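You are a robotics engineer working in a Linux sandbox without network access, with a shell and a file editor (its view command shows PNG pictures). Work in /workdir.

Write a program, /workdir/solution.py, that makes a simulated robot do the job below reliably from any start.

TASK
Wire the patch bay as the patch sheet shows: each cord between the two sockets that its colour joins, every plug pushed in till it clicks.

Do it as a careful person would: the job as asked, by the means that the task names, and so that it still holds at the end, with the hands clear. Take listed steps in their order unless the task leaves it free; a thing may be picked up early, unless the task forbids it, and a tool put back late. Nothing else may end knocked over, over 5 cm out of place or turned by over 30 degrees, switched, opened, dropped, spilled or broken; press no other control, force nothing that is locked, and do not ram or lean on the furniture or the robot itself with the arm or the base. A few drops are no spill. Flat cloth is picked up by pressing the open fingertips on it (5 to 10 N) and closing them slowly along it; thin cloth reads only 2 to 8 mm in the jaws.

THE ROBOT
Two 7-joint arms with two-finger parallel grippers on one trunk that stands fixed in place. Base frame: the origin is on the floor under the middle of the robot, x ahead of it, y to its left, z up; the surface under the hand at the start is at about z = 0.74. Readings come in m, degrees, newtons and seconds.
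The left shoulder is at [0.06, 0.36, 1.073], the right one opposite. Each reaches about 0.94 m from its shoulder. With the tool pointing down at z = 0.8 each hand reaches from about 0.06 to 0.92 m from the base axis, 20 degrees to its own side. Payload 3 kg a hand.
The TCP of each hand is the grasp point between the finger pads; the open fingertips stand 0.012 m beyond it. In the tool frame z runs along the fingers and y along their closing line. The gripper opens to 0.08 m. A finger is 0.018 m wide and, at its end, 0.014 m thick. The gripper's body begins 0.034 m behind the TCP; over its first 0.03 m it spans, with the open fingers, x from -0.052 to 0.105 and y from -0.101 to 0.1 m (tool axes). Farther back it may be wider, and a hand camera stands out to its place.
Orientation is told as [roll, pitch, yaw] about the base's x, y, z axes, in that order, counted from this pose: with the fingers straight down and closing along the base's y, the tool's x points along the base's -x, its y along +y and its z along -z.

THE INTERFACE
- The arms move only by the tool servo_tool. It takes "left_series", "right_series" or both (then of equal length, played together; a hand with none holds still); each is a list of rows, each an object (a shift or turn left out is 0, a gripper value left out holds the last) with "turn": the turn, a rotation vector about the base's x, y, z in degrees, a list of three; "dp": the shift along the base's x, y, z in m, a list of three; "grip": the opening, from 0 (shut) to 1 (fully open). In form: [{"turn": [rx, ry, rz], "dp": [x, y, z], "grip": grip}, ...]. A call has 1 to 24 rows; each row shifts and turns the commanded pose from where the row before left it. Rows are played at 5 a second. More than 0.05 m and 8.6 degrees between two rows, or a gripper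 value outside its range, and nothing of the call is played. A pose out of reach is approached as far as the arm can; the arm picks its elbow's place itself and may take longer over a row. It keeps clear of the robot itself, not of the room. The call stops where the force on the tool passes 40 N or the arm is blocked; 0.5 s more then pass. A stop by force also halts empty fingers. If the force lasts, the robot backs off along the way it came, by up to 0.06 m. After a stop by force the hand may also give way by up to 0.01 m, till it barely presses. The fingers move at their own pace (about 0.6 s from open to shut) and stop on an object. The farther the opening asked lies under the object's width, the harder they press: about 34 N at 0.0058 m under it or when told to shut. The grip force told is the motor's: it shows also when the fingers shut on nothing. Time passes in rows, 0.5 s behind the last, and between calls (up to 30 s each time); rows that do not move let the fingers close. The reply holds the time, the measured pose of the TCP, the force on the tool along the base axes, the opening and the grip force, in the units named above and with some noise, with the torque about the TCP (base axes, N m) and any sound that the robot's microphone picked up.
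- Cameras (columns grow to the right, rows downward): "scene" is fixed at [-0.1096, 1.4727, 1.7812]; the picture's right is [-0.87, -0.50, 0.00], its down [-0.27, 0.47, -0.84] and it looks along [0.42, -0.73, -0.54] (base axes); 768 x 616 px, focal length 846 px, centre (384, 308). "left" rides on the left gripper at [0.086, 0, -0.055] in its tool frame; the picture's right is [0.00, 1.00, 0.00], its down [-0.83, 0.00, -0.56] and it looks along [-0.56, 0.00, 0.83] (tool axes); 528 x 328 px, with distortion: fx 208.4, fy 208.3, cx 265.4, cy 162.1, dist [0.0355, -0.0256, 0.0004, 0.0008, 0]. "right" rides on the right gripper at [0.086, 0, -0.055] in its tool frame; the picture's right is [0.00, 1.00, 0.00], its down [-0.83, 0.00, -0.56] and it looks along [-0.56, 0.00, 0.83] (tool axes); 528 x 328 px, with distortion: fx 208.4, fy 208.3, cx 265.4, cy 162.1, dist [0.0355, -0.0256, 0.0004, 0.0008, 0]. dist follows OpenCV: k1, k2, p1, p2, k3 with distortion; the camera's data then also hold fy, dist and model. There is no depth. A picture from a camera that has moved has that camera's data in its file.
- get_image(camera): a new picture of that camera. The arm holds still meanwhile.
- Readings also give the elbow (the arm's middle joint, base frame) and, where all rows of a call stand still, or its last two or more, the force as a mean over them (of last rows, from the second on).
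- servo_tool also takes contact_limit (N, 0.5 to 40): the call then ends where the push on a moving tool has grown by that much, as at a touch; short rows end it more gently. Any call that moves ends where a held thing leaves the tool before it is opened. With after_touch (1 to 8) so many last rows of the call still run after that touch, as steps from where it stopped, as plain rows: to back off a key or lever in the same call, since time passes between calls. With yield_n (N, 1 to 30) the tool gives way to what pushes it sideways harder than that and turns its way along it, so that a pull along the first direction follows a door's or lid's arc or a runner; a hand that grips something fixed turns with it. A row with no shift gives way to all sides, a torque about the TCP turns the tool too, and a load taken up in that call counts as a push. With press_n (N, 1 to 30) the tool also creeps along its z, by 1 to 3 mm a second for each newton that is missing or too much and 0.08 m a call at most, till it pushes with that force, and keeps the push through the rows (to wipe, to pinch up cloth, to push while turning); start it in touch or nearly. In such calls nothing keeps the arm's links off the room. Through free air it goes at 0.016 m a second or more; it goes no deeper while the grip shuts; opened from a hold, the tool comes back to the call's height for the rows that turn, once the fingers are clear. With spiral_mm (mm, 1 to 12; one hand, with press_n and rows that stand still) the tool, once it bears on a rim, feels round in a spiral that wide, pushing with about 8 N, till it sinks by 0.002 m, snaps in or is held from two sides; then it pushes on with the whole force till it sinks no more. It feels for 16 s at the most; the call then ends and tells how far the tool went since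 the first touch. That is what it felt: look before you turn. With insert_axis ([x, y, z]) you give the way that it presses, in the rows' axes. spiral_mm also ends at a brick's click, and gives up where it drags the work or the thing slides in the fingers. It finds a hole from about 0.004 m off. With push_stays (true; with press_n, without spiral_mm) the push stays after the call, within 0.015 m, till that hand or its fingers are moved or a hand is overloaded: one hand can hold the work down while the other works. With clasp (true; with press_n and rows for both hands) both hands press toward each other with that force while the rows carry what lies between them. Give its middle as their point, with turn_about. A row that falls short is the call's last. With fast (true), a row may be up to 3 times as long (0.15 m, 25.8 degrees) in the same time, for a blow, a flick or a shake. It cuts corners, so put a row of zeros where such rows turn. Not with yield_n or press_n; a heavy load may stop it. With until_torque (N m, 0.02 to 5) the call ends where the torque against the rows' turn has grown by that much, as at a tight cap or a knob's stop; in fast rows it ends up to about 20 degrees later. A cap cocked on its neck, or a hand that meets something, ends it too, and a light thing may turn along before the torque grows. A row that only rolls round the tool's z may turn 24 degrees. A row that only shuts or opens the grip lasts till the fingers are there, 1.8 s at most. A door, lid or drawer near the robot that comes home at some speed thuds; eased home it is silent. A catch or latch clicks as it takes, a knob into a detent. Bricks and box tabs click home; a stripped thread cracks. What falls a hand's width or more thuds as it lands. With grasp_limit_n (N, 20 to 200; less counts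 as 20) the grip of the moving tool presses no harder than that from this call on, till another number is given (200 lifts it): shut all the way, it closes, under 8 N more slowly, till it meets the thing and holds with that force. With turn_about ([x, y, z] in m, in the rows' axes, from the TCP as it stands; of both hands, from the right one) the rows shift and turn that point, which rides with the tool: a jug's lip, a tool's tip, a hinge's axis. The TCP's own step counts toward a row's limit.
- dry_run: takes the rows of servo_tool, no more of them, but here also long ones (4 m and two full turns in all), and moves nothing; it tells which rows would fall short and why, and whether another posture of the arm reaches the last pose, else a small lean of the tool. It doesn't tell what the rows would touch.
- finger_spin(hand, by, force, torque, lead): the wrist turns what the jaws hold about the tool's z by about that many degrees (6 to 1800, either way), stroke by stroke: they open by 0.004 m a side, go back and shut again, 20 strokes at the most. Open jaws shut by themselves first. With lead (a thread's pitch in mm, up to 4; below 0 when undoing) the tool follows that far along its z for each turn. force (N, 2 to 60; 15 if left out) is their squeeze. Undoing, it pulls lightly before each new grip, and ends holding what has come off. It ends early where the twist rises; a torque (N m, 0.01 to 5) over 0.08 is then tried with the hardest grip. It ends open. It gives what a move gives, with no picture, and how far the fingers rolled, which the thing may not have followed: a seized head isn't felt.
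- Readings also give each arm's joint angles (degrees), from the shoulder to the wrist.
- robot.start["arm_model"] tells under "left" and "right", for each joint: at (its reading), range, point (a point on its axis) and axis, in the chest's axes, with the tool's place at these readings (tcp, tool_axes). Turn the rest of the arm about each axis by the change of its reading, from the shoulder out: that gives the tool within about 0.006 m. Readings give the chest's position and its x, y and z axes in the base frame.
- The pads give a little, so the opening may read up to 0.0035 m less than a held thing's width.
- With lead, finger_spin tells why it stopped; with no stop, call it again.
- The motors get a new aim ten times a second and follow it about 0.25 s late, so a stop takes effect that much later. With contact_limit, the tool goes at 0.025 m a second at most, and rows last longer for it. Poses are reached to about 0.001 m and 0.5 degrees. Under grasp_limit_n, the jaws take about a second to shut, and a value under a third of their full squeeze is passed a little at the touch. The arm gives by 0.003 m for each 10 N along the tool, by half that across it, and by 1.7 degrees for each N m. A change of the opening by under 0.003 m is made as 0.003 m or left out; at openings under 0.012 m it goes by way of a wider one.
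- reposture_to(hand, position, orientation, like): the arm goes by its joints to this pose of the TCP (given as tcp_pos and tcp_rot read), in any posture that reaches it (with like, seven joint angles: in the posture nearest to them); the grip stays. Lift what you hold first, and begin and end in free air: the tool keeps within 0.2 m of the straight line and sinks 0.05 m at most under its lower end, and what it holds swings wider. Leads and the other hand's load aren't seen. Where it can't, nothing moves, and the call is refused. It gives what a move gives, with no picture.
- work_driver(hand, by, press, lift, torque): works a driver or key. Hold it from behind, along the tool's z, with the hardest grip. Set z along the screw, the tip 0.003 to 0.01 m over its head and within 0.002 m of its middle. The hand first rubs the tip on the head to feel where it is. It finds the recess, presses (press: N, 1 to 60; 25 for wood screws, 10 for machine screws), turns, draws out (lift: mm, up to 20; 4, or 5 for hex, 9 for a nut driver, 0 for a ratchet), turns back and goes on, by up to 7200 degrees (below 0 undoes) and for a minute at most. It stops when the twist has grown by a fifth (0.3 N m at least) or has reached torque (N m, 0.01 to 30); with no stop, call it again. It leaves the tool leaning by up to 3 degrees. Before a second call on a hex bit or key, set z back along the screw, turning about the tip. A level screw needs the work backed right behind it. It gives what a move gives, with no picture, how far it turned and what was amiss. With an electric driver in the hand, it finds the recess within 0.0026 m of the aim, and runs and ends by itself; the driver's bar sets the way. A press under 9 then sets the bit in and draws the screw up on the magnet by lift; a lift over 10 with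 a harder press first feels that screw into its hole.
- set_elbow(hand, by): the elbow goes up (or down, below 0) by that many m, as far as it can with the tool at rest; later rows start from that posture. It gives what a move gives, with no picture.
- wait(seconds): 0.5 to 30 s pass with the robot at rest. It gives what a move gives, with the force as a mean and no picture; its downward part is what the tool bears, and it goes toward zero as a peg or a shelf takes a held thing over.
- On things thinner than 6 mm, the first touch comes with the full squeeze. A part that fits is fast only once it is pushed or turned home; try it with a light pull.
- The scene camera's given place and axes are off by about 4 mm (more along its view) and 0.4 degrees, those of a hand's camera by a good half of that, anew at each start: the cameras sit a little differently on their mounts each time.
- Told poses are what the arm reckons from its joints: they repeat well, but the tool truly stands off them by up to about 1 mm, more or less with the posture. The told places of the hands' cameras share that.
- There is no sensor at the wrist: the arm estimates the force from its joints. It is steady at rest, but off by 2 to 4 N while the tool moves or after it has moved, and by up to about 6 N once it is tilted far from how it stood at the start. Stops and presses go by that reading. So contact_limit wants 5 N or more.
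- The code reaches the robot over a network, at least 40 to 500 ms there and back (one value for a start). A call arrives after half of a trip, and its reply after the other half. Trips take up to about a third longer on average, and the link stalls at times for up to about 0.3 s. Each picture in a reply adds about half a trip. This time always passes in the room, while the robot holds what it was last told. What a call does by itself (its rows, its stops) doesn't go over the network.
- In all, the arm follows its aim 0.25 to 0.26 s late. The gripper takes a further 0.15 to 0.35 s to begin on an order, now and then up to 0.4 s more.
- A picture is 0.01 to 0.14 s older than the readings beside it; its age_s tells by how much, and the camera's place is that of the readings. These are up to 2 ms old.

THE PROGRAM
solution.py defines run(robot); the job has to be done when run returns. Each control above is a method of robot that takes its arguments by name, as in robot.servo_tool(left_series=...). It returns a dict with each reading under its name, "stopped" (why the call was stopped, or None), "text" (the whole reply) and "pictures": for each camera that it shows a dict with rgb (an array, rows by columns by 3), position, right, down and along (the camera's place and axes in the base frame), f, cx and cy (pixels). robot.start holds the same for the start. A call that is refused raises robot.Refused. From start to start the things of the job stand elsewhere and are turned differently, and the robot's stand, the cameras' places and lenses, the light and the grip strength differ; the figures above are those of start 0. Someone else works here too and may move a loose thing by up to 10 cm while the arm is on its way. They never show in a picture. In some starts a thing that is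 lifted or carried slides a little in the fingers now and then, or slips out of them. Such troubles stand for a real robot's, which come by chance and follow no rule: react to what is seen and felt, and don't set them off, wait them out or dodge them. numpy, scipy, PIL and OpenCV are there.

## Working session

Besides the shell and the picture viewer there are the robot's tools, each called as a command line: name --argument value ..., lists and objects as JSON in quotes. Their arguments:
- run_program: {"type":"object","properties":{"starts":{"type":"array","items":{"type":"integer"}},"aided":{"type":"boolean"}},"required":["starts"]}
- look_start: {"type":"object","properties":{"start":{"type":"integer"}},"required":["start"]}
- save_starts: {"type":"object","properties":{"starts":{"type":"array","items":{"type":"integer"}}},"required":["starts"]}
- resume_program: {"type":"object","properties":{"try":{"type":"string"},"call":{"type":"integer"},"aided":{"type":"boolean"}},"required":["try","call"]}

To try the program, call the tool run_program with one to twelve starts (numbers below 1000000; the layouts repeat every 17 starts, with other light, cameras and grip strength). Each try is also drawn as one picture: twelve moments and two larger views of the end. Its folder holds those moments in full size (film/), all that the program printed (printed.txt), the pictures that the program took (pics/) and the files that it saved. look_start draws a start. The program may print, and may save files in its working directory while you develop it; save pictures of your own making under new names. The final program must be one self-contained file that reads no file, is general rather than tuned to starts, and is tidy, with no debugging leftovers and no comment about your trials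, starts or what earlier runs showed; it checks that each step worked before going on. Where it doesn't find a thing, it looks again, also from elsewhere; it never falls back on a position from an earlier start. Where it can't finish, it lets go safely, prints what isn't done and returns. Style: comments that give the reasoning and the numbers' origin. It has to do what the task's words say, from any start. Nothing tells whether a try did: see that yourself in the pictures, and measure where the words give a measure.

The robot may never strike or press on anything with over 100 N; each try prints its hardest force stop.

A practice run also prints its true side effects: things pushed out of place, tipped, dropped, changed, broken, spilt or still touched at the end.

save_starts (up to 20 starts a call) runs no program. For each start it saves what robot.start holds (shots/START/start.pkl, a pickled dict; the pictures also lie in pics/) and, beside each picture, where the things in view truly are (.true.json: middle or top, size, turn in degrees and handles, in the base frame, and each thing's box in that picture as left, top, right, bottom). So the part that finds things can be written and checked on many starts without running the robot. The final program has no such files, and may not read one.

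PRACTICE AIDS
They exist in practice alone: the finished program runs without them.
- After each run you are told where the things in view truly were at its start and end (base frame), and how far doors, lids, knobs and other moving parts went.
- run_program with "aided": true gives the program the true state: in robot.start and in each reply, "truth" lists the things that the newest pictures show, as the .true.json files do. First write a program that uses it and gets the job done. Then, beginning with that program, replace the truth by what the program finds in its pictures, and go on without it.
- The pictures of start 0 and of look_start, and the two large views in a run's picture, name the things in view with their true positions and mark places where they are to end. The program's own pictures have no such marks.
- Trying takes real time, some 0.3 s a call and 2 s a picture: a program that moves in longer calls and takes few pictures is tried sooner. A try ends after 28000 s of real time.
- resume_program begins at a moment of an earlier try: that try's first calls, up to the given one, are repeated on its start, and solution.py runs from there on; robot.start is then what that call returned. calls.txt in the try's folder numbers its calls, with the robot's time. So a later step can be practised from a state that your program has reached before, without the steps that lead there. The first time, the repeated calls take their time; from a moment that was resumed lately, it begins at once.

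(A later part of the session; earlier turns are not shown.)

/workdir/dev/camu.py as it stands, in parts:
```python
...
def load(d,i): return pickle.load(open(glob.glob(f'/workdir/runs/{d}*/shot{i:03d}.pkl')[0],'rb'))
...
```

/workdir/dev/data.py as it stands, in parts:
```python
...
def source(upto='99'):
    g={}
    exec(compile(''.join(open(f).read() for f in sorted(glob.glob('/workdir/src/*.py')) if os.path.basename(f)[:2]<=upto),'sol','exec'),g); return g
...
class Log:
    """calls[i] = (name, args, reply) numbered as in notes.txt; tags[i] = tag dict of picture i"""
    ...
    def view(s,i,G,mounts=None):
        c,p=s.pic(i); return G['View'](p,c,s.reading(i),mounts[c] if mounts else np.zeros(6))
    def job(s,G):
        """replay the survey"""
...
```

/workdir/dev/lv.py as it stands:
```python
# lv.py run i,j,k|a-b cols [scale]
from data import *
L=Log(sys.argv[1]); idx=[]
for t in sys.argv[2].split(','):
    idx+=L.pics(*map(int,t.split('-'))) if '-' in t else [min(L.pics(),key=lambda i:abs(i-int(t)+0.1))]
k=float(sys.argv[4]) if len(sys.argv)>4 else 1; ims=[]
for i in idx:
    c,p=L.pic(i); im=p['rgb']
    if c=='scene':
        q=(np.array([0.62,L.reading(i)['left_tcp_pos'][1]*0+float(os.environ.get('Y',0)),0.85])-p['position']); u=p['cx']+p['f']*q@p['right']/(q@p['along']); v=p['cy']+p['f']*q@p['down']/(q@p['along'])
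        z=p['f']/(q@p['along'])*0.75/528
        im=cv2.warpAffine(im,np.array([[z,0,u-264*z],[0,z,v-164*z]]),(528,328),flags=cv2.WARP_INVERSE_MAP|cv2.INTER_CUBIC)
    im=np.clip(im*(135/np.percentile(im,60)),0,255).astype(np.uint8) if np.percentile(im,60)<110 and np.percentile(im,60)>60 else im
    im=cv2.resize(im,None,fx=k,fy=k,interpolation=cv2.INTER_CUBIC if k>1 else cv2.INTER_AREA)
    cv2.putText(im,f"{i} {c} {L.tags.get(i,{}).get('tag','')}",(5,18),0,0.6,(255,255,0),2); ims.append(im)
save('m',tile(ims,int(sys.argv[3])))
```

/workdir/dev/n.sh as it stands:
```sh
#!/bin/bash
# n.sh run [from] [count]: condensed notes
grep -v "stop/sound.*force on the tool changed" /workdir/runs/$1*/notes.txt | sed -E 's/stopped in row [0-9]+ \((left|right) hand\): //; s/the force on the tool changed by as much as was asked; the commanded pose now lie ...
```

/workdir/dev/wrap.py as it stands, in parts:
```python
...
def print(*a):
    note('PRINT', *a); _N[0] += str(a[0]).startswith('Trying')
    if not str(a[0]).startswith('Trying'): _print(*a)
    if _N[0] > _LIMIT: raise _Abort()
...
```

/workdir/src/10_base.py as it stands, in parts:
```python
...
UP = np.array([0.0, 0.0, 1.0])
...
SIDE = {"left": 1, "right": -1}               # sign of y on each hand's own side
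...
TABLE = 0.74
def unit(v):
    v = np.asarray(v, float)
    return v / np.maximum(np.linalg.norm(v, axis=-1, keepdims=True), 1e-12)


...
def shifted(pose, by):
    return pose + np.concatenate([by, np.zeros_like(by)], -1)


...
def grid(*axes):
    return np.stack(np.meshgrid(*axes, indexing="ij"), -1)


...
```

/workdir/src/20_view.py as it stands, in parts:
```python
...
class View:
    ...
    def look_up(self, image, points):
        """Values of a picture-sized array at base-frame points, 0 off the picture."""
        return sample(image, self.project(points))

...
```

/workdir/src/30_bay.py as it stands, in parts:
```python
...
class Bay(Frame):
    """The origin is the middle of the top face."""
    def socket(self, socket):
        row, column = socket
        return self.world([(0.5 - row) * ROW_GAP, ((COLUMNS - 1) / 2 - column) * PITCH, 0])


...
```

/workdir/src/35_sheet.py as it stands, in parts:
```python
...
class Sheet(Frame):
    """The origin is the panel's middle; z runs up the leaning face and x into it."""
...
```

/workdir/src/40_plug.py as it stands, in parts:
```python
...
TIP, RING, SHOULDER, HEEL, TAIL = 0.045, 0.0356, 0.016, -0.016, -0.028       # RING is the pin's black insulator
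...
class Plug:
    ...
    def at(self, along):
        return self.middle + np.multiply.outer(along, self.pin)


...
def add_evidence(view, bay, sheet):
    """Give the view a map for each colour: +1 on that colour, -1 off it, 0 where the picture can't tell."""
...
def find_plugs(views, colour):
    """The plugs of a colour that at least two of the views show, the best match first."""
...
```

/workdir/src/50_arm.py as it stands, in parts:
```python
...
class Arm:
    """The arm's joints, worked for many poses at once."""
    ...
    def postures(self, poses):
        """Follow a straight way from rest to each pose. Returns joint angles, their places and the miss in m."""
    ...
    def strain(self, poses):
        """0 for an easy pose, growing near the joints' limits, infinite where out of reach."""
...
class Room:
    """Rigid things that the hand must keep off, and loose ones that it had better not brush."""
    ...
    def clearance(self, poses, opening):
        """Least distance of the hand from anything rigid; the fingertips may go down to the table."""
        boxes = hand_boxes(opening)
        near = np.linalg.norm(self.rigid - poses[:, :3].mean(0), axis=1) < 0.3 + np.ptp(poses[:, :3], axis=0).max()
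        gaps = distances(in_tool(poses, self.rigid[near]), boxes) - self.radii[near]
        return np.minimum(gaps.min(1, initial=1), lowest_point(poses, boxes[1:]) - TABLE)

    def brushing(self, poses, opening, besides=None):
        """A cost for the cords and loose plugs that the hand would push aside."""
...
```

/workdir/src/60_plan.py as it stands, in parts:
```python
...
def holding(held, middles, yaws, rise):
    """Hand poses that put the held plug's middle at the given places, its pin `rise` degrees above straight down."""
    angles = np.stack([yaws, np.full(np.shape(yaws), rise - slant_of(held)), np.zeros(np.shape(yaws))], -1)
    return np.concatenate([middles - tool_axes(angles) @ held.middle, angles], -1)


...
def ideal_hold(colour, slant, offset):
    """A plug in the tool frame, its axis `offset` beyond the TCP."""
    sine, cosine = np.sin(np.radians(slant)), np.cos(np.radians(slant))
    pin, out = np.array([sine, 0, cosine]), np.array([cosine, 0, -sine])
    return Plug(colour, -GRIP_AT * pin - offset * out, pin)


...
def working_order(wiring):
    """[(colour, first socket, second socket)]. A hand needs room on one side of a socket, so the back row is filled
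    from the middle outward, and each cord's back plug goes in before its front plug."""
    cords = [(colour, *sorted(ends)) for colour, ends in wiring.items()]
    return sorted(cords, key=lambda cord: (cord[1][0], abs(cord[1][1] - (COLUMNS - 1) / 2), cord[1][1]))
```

```bash
cd /workdir; for s in 0 3 11 13; do echo == $s; bash dev/n.sh 013_start$s 0 45; done
```

```text
== 0
#30 t50 pick green (([.448 .229 .747], 147, .869), ([.471 .264 .747], 147, .864)) left -32.9 44 .028 3.34
#32 t54 close left .82 [-.000 0 0] .14
#36 t59 grip .013 [1.0 .033 .500]
#36 t59   true grasped [.600 -.600 0] 90 90
#43 t75 hanging (([.040 .046 .041], [.191 -.561 -.805], .548))
#45 t77 close right .331 [-.000 0 0] 2.8 [97.9 -2.4 -8.2]
#45 t77 PRINT Trying again: the hanging green plug has moved.
#54 t95 hanging (([.042 .051 .032], [.264 -.578 -.771], .437))
#54 t95 PRINT Trying again: the hanging green plug was not seen.
#64 t113 hanging (([.047 .040 .021], [.276 -.523 -.806], .557))
#64 t113   true far [1.6 1.6 -2.3] 29 36
#66 t115 close right .49 [-.001 -.001 .001] 2.07 [105.4 -2.7 -9.3]
#66 t115   true near [-1.3 7.4 -17.9] 30 38
#72 t120 grip 0 None
#72 t120 PRINT Trying again: the right hand missed the green plug.
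#81 t138 hanging (([.040 .051 .018], [.279 -.326 -.903], .754))
#81 t138   true far [1.7 .800 -1.1] 27 25
#83 t141 close right .806 [.000 0 0] .91 [101.9 -16.3 -15.2]
#83 t141   true near [1.5 1.5 -.400] 27 26
#89 t145 grip 0 None
#89 t145 PRINT Trying again: the right hand missed the green plug.
#98 t162 hanging (([.040 .050 .017], [.275 -.326 -.904], .748))
#98 t162   true far [1.1 .500 -1.0] 27 25
#100 t164 close right .8 [.000 0 0] 1.02 [101.8 -16.4 -14.9]
#100 t164   true near [.900 1.0 -.400] 27 26
#107 t170 grip 0 None
#107 t170 PRINT Trying again: the right hand missed the green plug.
#116 t188 hanging (([.039 .049 .018], [.277 -.333 -.901], .77))
#116 t188   true far [1.2 .500 -1.5] 27 26
#118 t191 close right .807 [.000 0 0] .995 [108.0 -14.5 -11.8]
#118 t191   true near [1.0 1.2 -.800] 27 27
#124 t195 grip 0 None
#124 t195 PRINT Trying again: the right hand missed the green plug.
#124 t195 real 375 s
== 3
#29 t42 pick green (([.588 .135 .747], 155, .869), ([.606 .174 .747], 156, .859)) left -24.6 110 .028 8.11
#31 t47 close left .76 [-.001 0 0] .111
#35 t52 grip .013 [-6.5 .162 -9.3]
#35 t52   true grasped [1.1 -.100 0] 90 90
#42 t66 hanging ()
#42 t66 PRINT Trying again: the hanging green plug was not seen.
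#51 t82 hanging (([.035 .027 .006], [-.130 -.218 -.967], .626))
#51 t82   true far [6.7 .600 -2.8] 17 15
#53 t84 close right .722 [.000 0 -.003] 2.36 [86.4 -25.1 8.5]
#53 t84   true near [1.4 -.300 -7.8] 16 17
#59 t89 grip 0 None
#59 t89   true grasped [-3.2 -9.2 -20.1] 15 17
#59 t89 PRINT Trying again: the right hand missed the green plug.
#68 t106 hanging (([.023 -.019 .023], [-.174 -.277 -.944], .317))
#68 t106 PRINT Trying again: the hanging green plug was not seen.
#78 t122 hanging (([.006 -.022 .013], [-.210 -.278 -.937], .548))
#78 t122   true far [10.5 6.3 -6.2] 29 20
#80 t124 close right .379 [.000 0 0] 1.48 [78.7 -20.0 11.1]
#80 t124 PRINT Trying again: the hanging green plug has moved.
#89 t139 hanging (([.021 .021 .014], [-.116 -.283 -.952], .317))
#89 t139 PRINT Trying again: the hanging green plug was not seen.
#98 t154 hanging (([.017 .001 .007], [-.088 -.211 -.973], .566))
#98 t154   true far [10.8 11.3 2.7] 25 13
#100 t156 close right .412 [-.000 0 0] .075 [87.5 -25.7 5.8]
#100 t156 PRINT Trying again: the hanging green plug has moved.
#100 t156 real 316 s
== 11
#30 t45 pick green (([.587 .195 .747], 185, .787), ([.584 .238 .747], 185, .713)) left 4.85 40.5 .028 4.3
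#32 t49 close left .807 [-.001 0 0] .482
#36 t54 grip .013 [.473 .099 -.250]
#36 t54   true grasped [.200 .500 0] 90 90
#43 t69 hanging (([.004 -.005 .002], [.007 -.013 -.999], .785))
#43 t69   true far [2.2 -1.2 -1.3] 1 1
#45 t71 close right .854 [-.000 0 0] .194 [97.7 -37.2 -.375]
#45 t71   true near [2.2 -1.2 -1.3] 1 1
#49 t75   true open [3.1 -.300 -2.4] 4 1
#51 t76 grip .013 [1.2 .359 .500]
#51 t76   true grasped [3.1 -1.0 -2.3] 4 1
#53 t80 plan green (0, 3) left -128 40.2 False .991
#60 t90 pin [.005 .149 0]
#60 t90   true hover [1.3 -.400 .500] 0 0
#61 t93 peck 0 .012 (-1.7, 1.7, 7.4)
#62 t103 press 22 SANK [.000 .001 -.012 .200 -.300 1.5] snap
#66 t112 plan green (1, 5) right 52.5 38 False 2.79
#70 t116 pin [1.4 .303 1.5]
#70 t116   true hover [3.2 -.600 -3.4] 3 0
#71 t119 peck 0 .022 (-2.3, -1, .6)
#73 t122 peck .004 .032 (-1.8, -.9, 3.2)
#75 t125 peck -.004 .032 (-2.2, -.3, 1.5)
#79 t130 peck 0 .021 (-4.2, -.8, 2.5)
#80 t134 press 9 SANK [-.001 -.001 -.007 .300 -1.1 -.400] None
#81 t145 press 22 SANK [-.001 -.002 -.012 .900 -2.8 0] snap
#89 t157 pick blue (([.438 -.315 .747], 150, .839), ([.459 -.278 .747], 150, .83)) right -29.6 44 .028 8.37
#91 t161 close right .779 [-.001 0 0] .466
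#93 t164 down [.000 0 .004 .092 -.200 0]
#93 t164 PRINT Trying again: the fingers met something on their way to the blue plug.
#102 t178 pick blue (([.438 -.315 .747], 151, .826), ([.459 -.279 .747], 150, .821)) right -29.5 90 .028 10.9
#104 t183 close right .745 [-.000 0 0] .113
#108 t187 grip .013 [-2.3 -.682 -3.8]
#108 t187   true grasped [1.8 -.100 0] 90 90
#115 t203 hanging (([-.011 -.008 -.001], [.235 .058 -.970], .724))
#115 t203   true far [-.200 -.300 0] 14 14
#117 t205 close left .836 [.000 0 0] .979 [-112.4 -30.5 14.3]
#117 t205   true near [-.300 -.400 .100] 14 14
#121 t208   true open [-4.6 -8.4 -19.2] 14 14
#123 t210 grip 0 None
#123 t210   true grasped [-4.5 -9.5 -18.3] 14 14
#123 t210 PRINT Trying again: the left hand missed the blue plug.
#132 t227 hanging (([-.012 .006 -.001], [.215 .206 -.954], .697))
#132 t227   true far [.500 -.400 -1.0] 17 17
#134 t229 close left .839 [.000 0 0] .609 [-108.9 -22.9 10.0]
#134 t229   true near [-.100 -.700 -.700] 17 18
== 13
#29 t46 pick green (([.420 .320 .747], 160, .864), ([.405 .280 .747], 160, .864)) left -20.3 44 .028 2.93
#31 t51 close left .806 [-.001 0 0] .3
#35 t55 grip .013 [.602 -.046 0]
#35 t55   true grasped [1.2 -.800 0] 90 90
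#42 t71 hanging ()
#42 t71 PRINT Trying again: the hanging green plug was not seen.
#52 t89 hanging (([.037 .029 .022], [.139 -.599 -.787], .453))
#52 t89   true far [2.3 -3.9 -21.7] 22 38
#54 t91 close right .315 [-.000 0 0] 2.5 [97.5 -.187 -4.4]
#54 t91 PRINT Trying again: the hanging green plug has moved.
#63 t107 hanging (([.045 .044 .015], [.154 -.668 -.727], .518))
#63 t107   true far [2.4 -2.3 -10.1] 22 43
#65 t109 close right .368 [.000 0 0] .196 [97.0 5.1 -5.2]
#65 t109 PRINT Trying again: the hanging green plug has moved.
#74 t125 hanging (([.029 .042 .014], [.200 -.517 -.831], .449))
#74 t125   true far [2.7 -2.9 -20.0] 22 34
#74 t125 PRINT Trying again: the hanging green plug was not seen.
#84 t144 hanging (([.032 .051 .007], [.221 -.417 -.881], .505))
#84 t144   true far [4.4 .500 -3.4] 23 28
#86 t146 close right .316 [-.000 0 0] 1.84 [99.7 -11.5 -10.9]
#86 t146   true near [8.8 7.8 9.1] 25 29
#86 t146 PRINT Trying again: the hanging green plug has moved.
#95 t163 hanging ()
#95 t163 PRINT Trying again: the hanging green plug was not seen.
#95 t163 real 313 s
```

```bash
cd /workdir && sed -i 's/np.array(\[0.62,/np.array([float(os.environ.get("X",0.62)),/; s/,0.85\])-p/,float(os.environ.get("Z",0.85))])-p/' dev/lv.py && X=.5 Y=.05 Z=.92 python dev/lv.py 013_start0 94-107 3 0.9
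```

```text
(no output)
```

View /workdir/v/m.png

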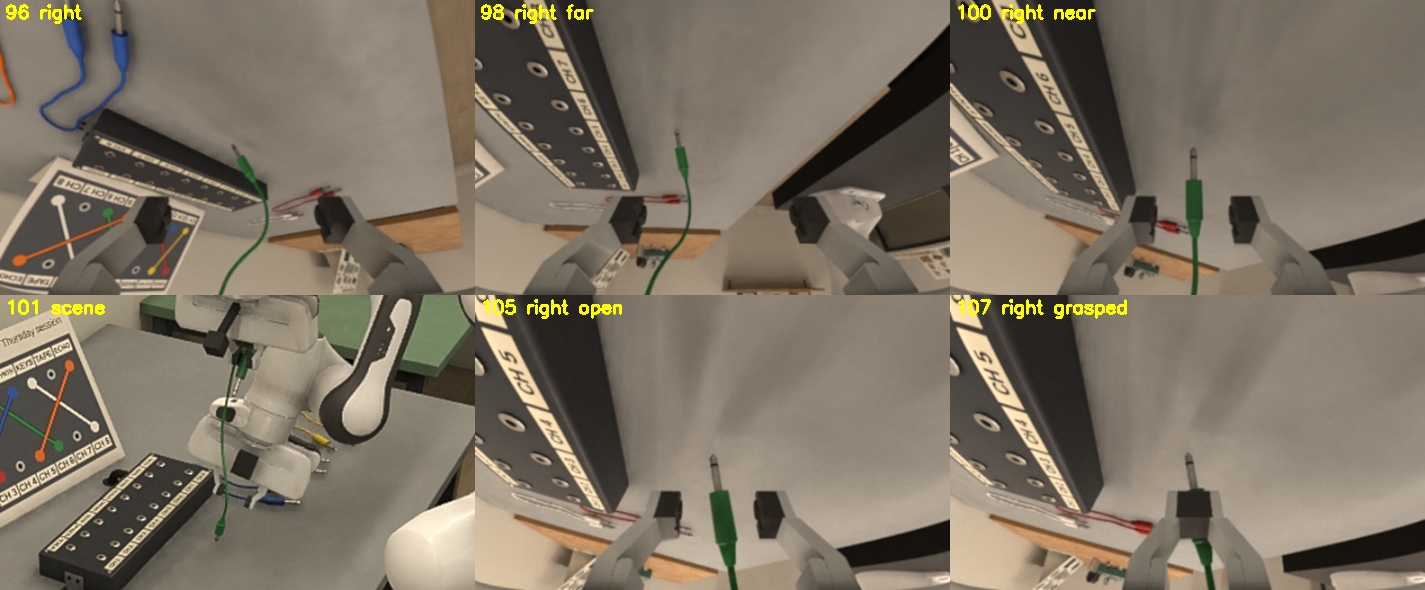

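```bash
cd /workdir && cat > dev/o7.py <<'EOF'
from data import *
G=source(); globals().update({k:v for k,v in G.items() if not k.startswith('__')})
lay,wiring=pickle.load(open('dev/lay.pkl','rb'))
np.set_printoptions(precision=2)
for s,hand,sock in ((11,'right',(1,0)),(13,'left',(1,7)),(11,'right',(1,2)),(13,'left',(1,4))):
    o,y,so,sy=lay[s]; bay=Bay(*o,y); st=pickle.load(open(f'shots/{s}/start.pkl','rb')); arm=Arm(st,hand)
    if s==11 and sock==(1,0): print(arm.low,arm.high); print(arm.points); print(arm.joint_axes)
    for sl in (41,50,58):
        P=holding(ideal_hold('x',sl,.007),bay.socket(sock)+SHOULDER*UP,-SIDE[hand]*np.array([-15.,0,20]),0)
        J,pts,miss=arm.postures(P)
        for p,j,q,m in zip(P,J,pts,miss): print(s,hand,sl,p[3].round(),j.round(),'elbow',q[3],'wrist',q[4],round(m,4))
EOF
python dev/o7.py; X=.43 Y=-.03 Z=.9 python dev/lv.py 013_start11 40-51,112-123 4 0.75
```

```text
[-164.  -99. -164.    6. -164.  -33. -209.] [164.  99. 164. 174. 164. 179. 119.]
[[ 0.06 -0.36  1.07]
 [ 0.06 -0.36  1.07]
 [ 0.02 -0.37  1.39]
 [ 0.1  -0.35  1.4 ]
 [ 0.46 -0.25  1.29]
 [ 0.46 -0.25  1.29]
 [ 0.55 -0.22  1.18]]
[[ 0.    0.    1.  ]
 [-0.17  0.99  0.  ]
 [-0.13 -0.02  0.99]
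 [-0.27  0.96 -0.01]
 [ 0.85  0.23 -0.47]
 [-0.26  0.97 -0.  ]
 [-0.   -0.   -1.  ]]
11 right 41 -15.0 [ 46.  42.   1. 100. -70.  38. 119.] elbow [ 0.25 -0.16  1.25] wrist [0.46 0.05 1.  ] 0.0017
11 right 41 0.0 [ 47.  41.  -5. 104. -80.  24. 117.] elbow [ 0.25 -0.17  1.26] wrist [0.47 0.02 1.  ] 0.0
11 right 41 20.0 [ 78.  55. -50. 102. -77. -16. 119.] elbow [ 0.18 -0.09  1.21] wrist [ 0.5  -0.01  1.  ] 0.0012
11 right 50 -15.0 [ 45.  43.   4. 100. -83.  46. 119.] elbow [ 0.25 -0.16  1.25] wrist [0.44 0.07 0.99] 0.056
11 right 50 0.0 [  39.   41.    7.  104. -100.   37.  119.] elbow [ 0.26 -0.18  1.26] wrist [0.45 0.03 0.99] 0.0625
11 right 50 20.0 [  16.   44.   27.  106. -127.   31.  119.] elbow [ 0.31 -0.24  1.25] wrist [ 0.48 -0.01  0.99] 0.0496
11 right 58 -15.0 [ 41.  45.  12. 100. -94.  57. 119.] elbow [ 0.26 -0.16  1.24] wrist [0.42 0.08 0.98] 0.0911
11 right 58 0.0 [  28.   44.   22.  106. -114.   51.  119.] elbow [ 0.28 -0.2   1.25] wrist [0.43 0.04 0.98] 0.0952
11 right 58 20.0 [   4.   50.   42.  110. -141.   46.  119.] elbow [ 0.33 -0.28  1.24] wrist [ 0.46 -0.01  0.97] 0.0642
13 left 41 15.0 [ 40.  34.  -1. 115. -83.  31. 119.] elbow [0.25 0.21 1.29] wrist [0.47 0.04 1.01] 0.0429
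13 left 41 -0.0 [  36.   33.   -1.  115. -100.   22.  119.] elbow [0.26 0.22 1.29] wrist [0.48 0.07 1.01] 0.0507
13 left 41 -20.0 [ 80.  54. -53. 124. -39. -29.  77.] elbow [0.17 0.09 1.22] wrist [0.46 0.13 0.96] 0.0
13 left 50 15.0 [ 30.  35.  12. 115. -97.  45. 119.] elbow [0.26 0.22 1.29] wrist [0.45 0.02 1.  ] 0.0979
13 left 50 -0.0 [  15.   36.   24.  118. -117.   41.  119.] elbow [0.28 0.26 1.29] wrist [0.46 0.06 1.  ] 0.0966
13 left 50 -20.0 [ 86.  62. -55. 128. -18. -33.  67.] elbow [0.15 0.06 1.18] wrist [0.43 0.14 0.92] 0.03
13 left 58 15.0 [  21.   38.   24.  116. -108.   59.  119.] elbow [0.28 0.23 1.28] wrist [0.43 0.01 0.98] 0.1256
13 left 58 -0.0 [   7.   39.   35.  121. -127.   54.  119.] elbow [0.3  0.27 1.28] wrist [0.44 0.05 0.98] 0.1198
13 left 58 -20.0 [ 90.  69. -56. 129.  -3. -33.  64.] elbow [0.13 0.05 1.14] wrist [0.42 0.14 0.89] 0.0718
11 right 41 -15.0 [ 41.  35.  -1. 113. -81.  32. 119.] elbow [ 0.25 -0.2   1.29] wrist [ 0.46 -0.03  1.01] 0.0378
11 right 41 0.0 [ 39.  34.  -3. 114. -97.  22. 119.] elbow [ 0.25 -0.21  1.29] wrist [ 0.48 -0.06  1.01] 0.0438
11 right 41 20.0 [ 82.  56. -56. 122. -44. -29.  85.] elbow [ 0.17 -0.08  1.21] wrist [ 0.47 -0.12  0.97] 0.0
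11 right 50 -15.0 [ 33.  36.  10. 113. -95.  45. 119.] elbow [ 0.26 -0.21  1.28] wrist [ 0.45 -0.01  1.  ] 0.0936
11 right 50 0.0 [  19.   36.   22.  116. -115.   40.  119.] elbow [ 0.28 -0.25  1.28] wrist [ 0.46 -0.05  1.  ] 0.0937
11 right 50 20.0 [ 90.  66. -60. 126. -23. -33.  77.] elbow [ 0.13 -0.06  1.16] wrist [ 0.44 -0.13  0.93] 0.0267
11 right 58 -15.0 [  24.   39.   23.  114. -106.   58.  119.] elbow [ 0.28 -0.22  1.27] wrist [ 0.43 -0.    0.98] 0.1224
11 right 58 0.0 [  10.   40.   33.  119. -126.   54.  119.] elbow [ 0.3  -0.27  1.28] wrist [ 0.44 -0.04  0.98] 0.1178
11 right 58 20.0 [ 93.  73. -59. 128.  -7. -33.  72.] elbow [ 0.11 -0.04  1.12] wrist [ 0.42 -0.13  0.9 ] 0.0609
13 left 41 15.0 [  18.   27.    8.  127. -104.   29.  119.] elbow [0.26 0.28 1.32] wrist [0.48 0.16 1.01] 0.0922
13 left 41 -0.0 [  -0.   29.   23.  127. -123.   26.  119.] elbow [0.28 0.32 1.32] wrist [0.49 0.19 1.01] 0.086
13 left 41 -20.0 [ 41.  36. -18. 141.  -6. -33.  16.] elbow [0.26 0.22 1.28] wrist [0.4  0.22 0.92] 0.0178
13 left 50 15.0 [   3.   29.   27.  129. -116.   45.  119.] elbow [0.27 0.31 1.31] wrist [0.45 0.15 1.  ] 0.1316
13 left 50 -0.0 [ -10.   31.   35.  131. -135.   40.  119.] elbow [0.28 0.34 1.31] wrist [0.46 0.18 1.  ] 0.1296
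13 left 50 -20.0 [ 38.  39. -12. 142.   2. -33.  10.] elbow [0.28 0.21 1.27] wrist [0.37 0.22 0.89] 0.1093
13 left 58 15.0 [  -4.   33.   36.  131. -124.   59.  119.] elbow [0.29 0.32 1.3 ] wrist [0.43 0.14 0.99] 0.1535
13 left 58 -0.0 [ -24.   39.   49.  135. -144.   56.  119.] elbow [0.3  0.38 1.29] wrist [0.44 0.18 0.99] 0.1287
13 left 58 -20.0 [ 36.  42.  -9. 144.   5. -33.   8.] elbow [0.29 0.21 1.25] wrist [0.35 0.23 0.87] 0.1942
```

View /workdir/v/m.png

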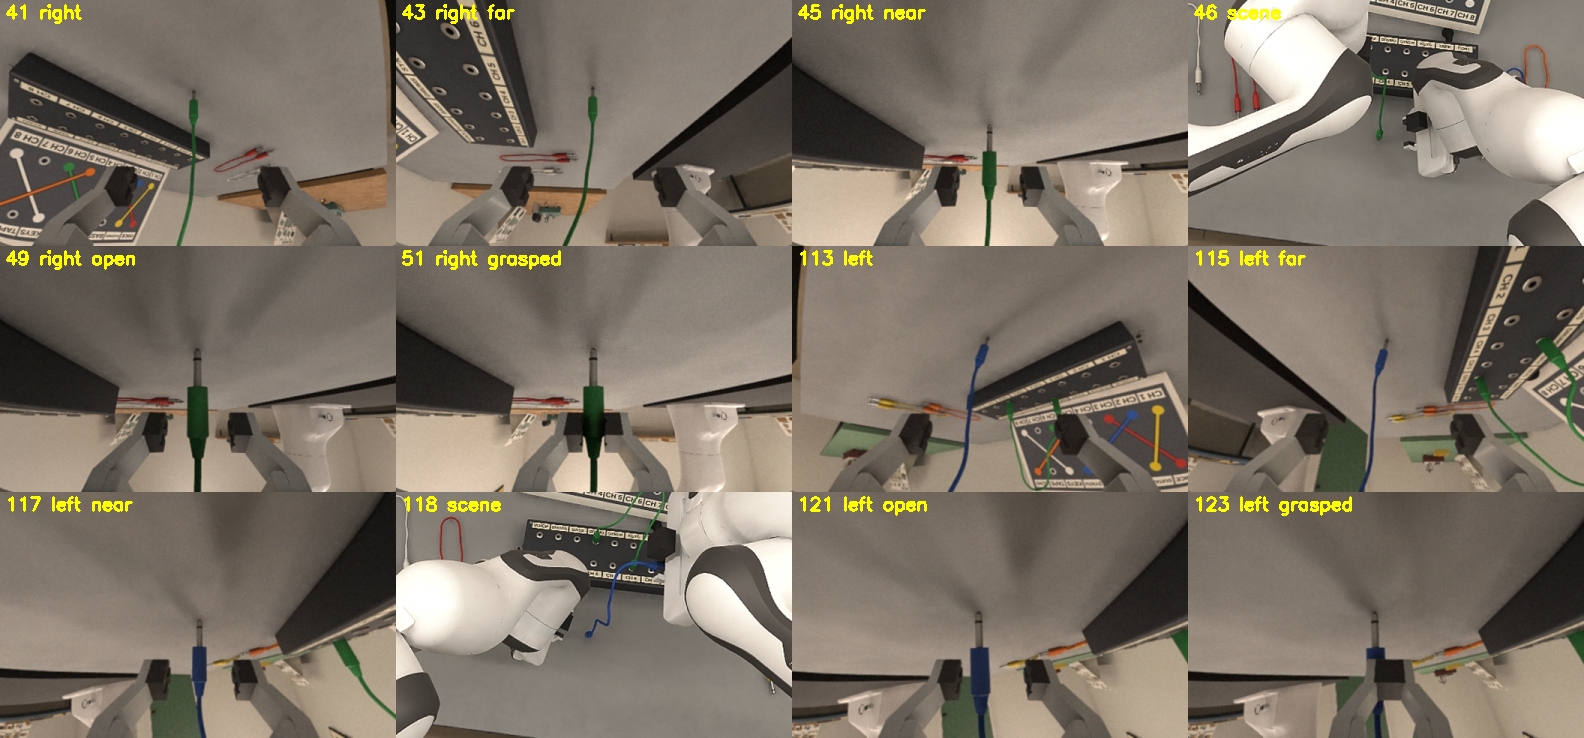

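```bash
cd /workdir && cat > dev/h1.py <<'EOF'
from data import *
G=source(); globals().update({k:v for k,v in G.items() if not k.startswith('__')})
G['note']=lambda *a:None
np.set_printoptions(precision=1)
def follow(views,plug):
    p,d=plug.at(TAIL),-plug.pin; out=[p]
    for i in range(14):
        a=unit(np.cross(d,[1,.1,0])); b=np.cross(d,a); g=grid(*[np.linspace(-.5,.5,21)]*2).reshape(-1,2)
        D=unit(d+g[:,:1]*a+g[:,1:]*b); c=p+.008*D
        sc=sum(v.look_up(cv2.GaussianBlur(v.evidence[plug.colour],(0,0),1.2),c) for v in views)-.5*(g**2).sum(1)
        k=sc.argmax(); p,d=c[k],unit(D[k]+d); out.append(p)
    return np.array(out)
for run,col,ids,op in (('013_start11','green',(41,43,45),49),('013_start11','blue',(113,115,117),121),('013_start0','green',(96,98,100),105)):
    L=Log(run); j=L.job(G); V=[L.view(i,G,j.rig.mounts) for i in ids]
    for v in V: add_evidence(v,j.bay,j.sheet)
    plug=max([p for p in find_plugs(V,col) if p.middle[0]<j.bay.origin[0]-.1],key=lambda p:p.score); C=follow(V,plug); o=L.view(op,G,j.rig.mounts)
    print(run,col,plug.score); loc=(C-o.tcp)@o.tool*1e3; print(loc.T)
EOF
python dev/h1.py
```

```text
013_start11 green 0.8031139624407067
[[-14.4 -19.  -24.3 -30.3 -37.4 -41.5 -46.2 -50.9 -56.3 -60.8 -66.1 -70.8 -75.6 -80.3 -84.2]
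 [  0.1   0.1  -0.7  -0.8  -1.4  -2.2  -3.1  -4.3  -5.7  -6.4  -7.   -7.8  -9.  -11.1 -13.8]
 [ -9.9 -16.5 -22.4 -27.8 -31.4 -38.3 -44.7 -51.  -56.8 -63.3 -69.3 -75.7 -82.  -88.1 -94.6]]
013_start11 blue 0.7560969352308339
[[ -14.5  -19.1  -23.7  -28.4  -33.   -37.3  -41.7  -45.5  -50.2  -53.9  -58.1  -62.1  -66.3  -69.6  -74. ]
 [  -1.1   -1.2   -0.6    0.6    2.5    4.6    5.8    7.8    9.9   11.    12.1   13.8   15.8   17.6   18.8]
 [ -10.4  -16.9  -23.5  -29.8  -36.1  -42.5  -49.1  -55.8  -62.   -69.   -75.7  -82.4  -88.9  -96.  -102.6]]
013_start0 green 0.7652191309252547
[[ -14.5  -19.3  -24.5  -30.2  -33.6  -36.2  -37.9  -39.5  -40.5  -38.4  -35.9  -31.6  -26.5  -20.8  -15.8]
 [  -0.7   -0.3   -0.5   -0.5   -1.1   -2.1   -2.8   -4.9   -7.7   -9.6   -9.6  -10.3   -9.4   -9.2   -9.5]
 [  -9.1  -15.5  -21.6  -27.2  -34.4  -41.9  -49.7  -57.3  -64.7  -72.2  -79.8  -86.5  -92.6  -98.2 -104.4]]
```

```bash
cd /workdir && cat > dev/o8.py <<'EOF'
from data import *
G=source('60'); globals().update({k:v for k,v in G.items() if not k.startswith('__')})
lay,wiring=pickle.load(open('dev/lay.pkl','rb'))
def hold(sl,off=.006):
    s=np.radians(sl); pin,out=np.array([np.sin(s),0,np.cos(s)]),np.sign(sl)*np.array([np.cos(s),0,-np.sin(s)])
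    return Plug('x',.011*pin-off*out,pin)
SL=float(sys.argv[1])
for s in map(int,sys.argv[2:]):
    o,y,so,sy=lay[s]; bay=Bay(*o,y); sheet=Sheet(*so,sy,30); st=pickle.load(open(f'shots/{s}/start.pkl','rb'))
    arms={h:Arm(st,h) for h in SIDE}; seated={}; print('layout',s,o[:2].round(2))
    spot=np.array([max(o[0]-.2,.43),o[1]/2,TABLE+.047])
    for h in SIDE:
        T=np.array([-90,-75,-60,-45,195,210,225,240,255.]); P=holding(hold(SL),spot,-SIDE[h]*T,0); r=Room(bay,sheet,{})
        print('  hang',h,' '.join(f'{t:.0f}:{min(x,99):.0f}' for t,x in zip(T,arms[h].strain(P))))
    for c,a,b in working_order(wiring):
        hs=['left','right'][::1 if a[1]<4 else -1]; out=[]
        for h,k,T in zip(hs,(a,b),([-90,-75,-60,-45],[150,165,180,195,210,225])):
            room=Room(bay,sheet,seated); P=holding(hold(SL),bay.socket(k)+SHOULDER*UP,-SIDE[h]*np.array(T,float),0); A=shifted(P,.06*UP)
            cl=np.minimum(room.clearance(P,.021),room.clearance(A,.021)); sn=np.maximum(arms[h].strain(P),arms[h].strain(A)); br=room.brushing(P,.021); seated[k]=c
            out.append(f"{h[0].upper()}{'bf'[k[0]]}{k[1]+1} "+' '.join(f'{1e3*c:2.0f}/{min(t,99):.0f}/{r:.0f}' for c,t,r in zip(cl,sn,br)))
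        print('  ',' | '.join(out))
EOF
python dev/o8.py -34 3 8 11 13
```

```text
layout 3 [ 0.71 -0.05]
  hang left -90:0 -75:0 -60:0 -45:0 195:1 210:2 225:2 240:2 255:2
  hang right -90:0 -75:0 -60:0 -45:0 195:1 210:2 225:3 240:4 255:2
   Lb4 12/0/0 12/0/0 12/1/0 12/99/0 | Rf6 12/0/0 12/1/0 12/1/0 12/1/0 12/1/0 12/1/0
   Rb5 -6/0/3  0/0/2 10/0/1 12/1/0 | Lf2 12/0/0 12/1/0 12/1/0 12/1/0 12/1/0 12/0/0
   Rb6 13/0/0 12/0/0 12/0/0 12/0/0 | Lf8 12/99/0 12/1/0 12/0/0  3/0/1 -6/0/2  4/0/1
   Lb2 12/0/0 12/0/0 12/0/0 12/2/0 | Rf1 11/0/0 10/0/0  3/0/0 -3/0/1 -7/0/2 -7/0/2
   Lb1 12/0/0 12/0/0 12/0/0 12/1/0 | Rf3 -7/0/4 -3/0/2  3/1/0 10/1/0 11/1/0  3/0/1
   Rb8 12/0/0 12/0/0 12/0/0 12/0/0 | Lf5 -7/0/2 -3/0/1  3/0/0  3/1/1 -6/0/2  8/0/1
layout 8 [ 0.66 -0.1 ]
  hang left -90:1 -75:0 -60:0 -45:0 195:1 210:2 225:2 240:3 255:2
  hang right -90:1 -75:0 -60:0 -45:0 195:2 210:3 225:6 240:7 255:5
   Lb4 12/0/0 12/0/0 12/0/0 12/2/0 | Rf6 12/1/0 12/1/0 12/1/0 12/2/0 12/2/0 12/1/0
   Rb5 -6/0/3  0/0/2 10/0/1 12/0/0 | Lf2 12/0/0 12/1/0 12/1/0 12/1/0 12/1/0 12/1/0
   Rb6 13/0/0 12/0/0 12/0/0 12/0/0 | Lf8 12/99/0 12/2/0 12/0/0  3/0/1 -6/0/2  4/0/1
   Lb2 12/0/0 12/0/0 12/0/0 12/0/0 | Rf1 11/0/0 10/0/0  3/1/0 -3/1/1 -7/1/2 -7/1/2
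   Lb1 12/0/0 12/0/0 12/0/0 12/0/0 | Rf3 -7/0/4 -3/1/2  3/1/0 10/1/0 11/1/0  4/1/1
   Rb8 12/0/0 12/0/0 12/0/0 12/0/0 | Lf5 -7/0/2 -3/0/1  3/0/0  3/1/1 -6/1/2  8/0/1
layout 11 [ 0.61 -0.05]
  hang left -90:1 -75:0 -60:0 -45:0 195:1 210:2 225:3 240:5 255:5
  hang right -90:1 -75:0 -60:0 -45:0 195:1 210:2 225:5 240:7 255:6
   Lb4 12/0/0 12/0/0 12/0/0 12/0/0 | Rf6 12/1/0 12/1/0 12/1/0 12/2/0 12/2/0 12/2/0
   Rb5 -6/0/3  0/0/2 10/0/1 12/0/0 | Lf2 12/1/0 12/1/0 12/1/0 12/1/0 12/2/0 12/2/0
   Rb6 13/0/0 12/0/0 12/0/0 12/0/0 | Lf8 12/0/0 12/0/0 12/0/0  3/1/1 -7/1/2  4/1/1
   Lb2 12/0/0 12/0/0 12/0/0 12/0/0 | Rf1 11/0/0 10/0/0  3/1/0 -3/1/1 -7/1/2 -7/1/2
   Lb1 12/0/0 12/0/0 12/0/0 12/0/0 | Rf3 -7/0/4 -3/1/2  3/1/0 10/1/0 11/1/0  3/1/1
   Rb8 12/0/0 12/0/0 12/0/0 12/0/0 | Lf5 -7/0/2 -3/0/1  3/1/0  3/1/1 -7/1/2  8/1/1
layout 13 [0.61 0.15]
  hang left -90:1 -75:0 -60:0 -45:0 195:2 210:4 225:99 240:99 255:6
  hang right -90:1 -75:0 -60:0 -45:0 195:1 210:1 225:2 240:3 255:3
   Lb4 12/0/0 12/0/0 12/0/0 12/0/0 | Rf6 12/0/0 12/0/0 12/1/0 12/1/0 12/1/0 12/1/0
   Rb5 -7/0/3  0/0/2 10/0/1 12/0/0 | Lf2 12/1/0 12/1/0 12/2/0 12/3/0 12/5/0 12/99/0
   Rb6 13/0/0 12/0/0 12/0/0 12/0/0 | Lf8 12/0/0 12/1/0 12/1/0  3/1/1 -7/1/2  4/1/1
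   Lb2  9/0/0 10/0/0 12/0/0 12/0/0 | Rf1 11/99/0 10/9/0  3/1/0 -3/0/1 -7/0/2 -7/0/2
   Lb1 -1/0/0  1/0/0  5/0/0 12/0/0 | Rf3 -7/0/4 -3/0/2  3/0/0 10/1/0 11/1/0  3/0/1
   Rb8 12/0/0 12/0/0 12/0/0 12/0/0 | Lf5 -7/1/2 -3/1/1  3/1/0  3/2/1 -7/2/2  8/2/1
```

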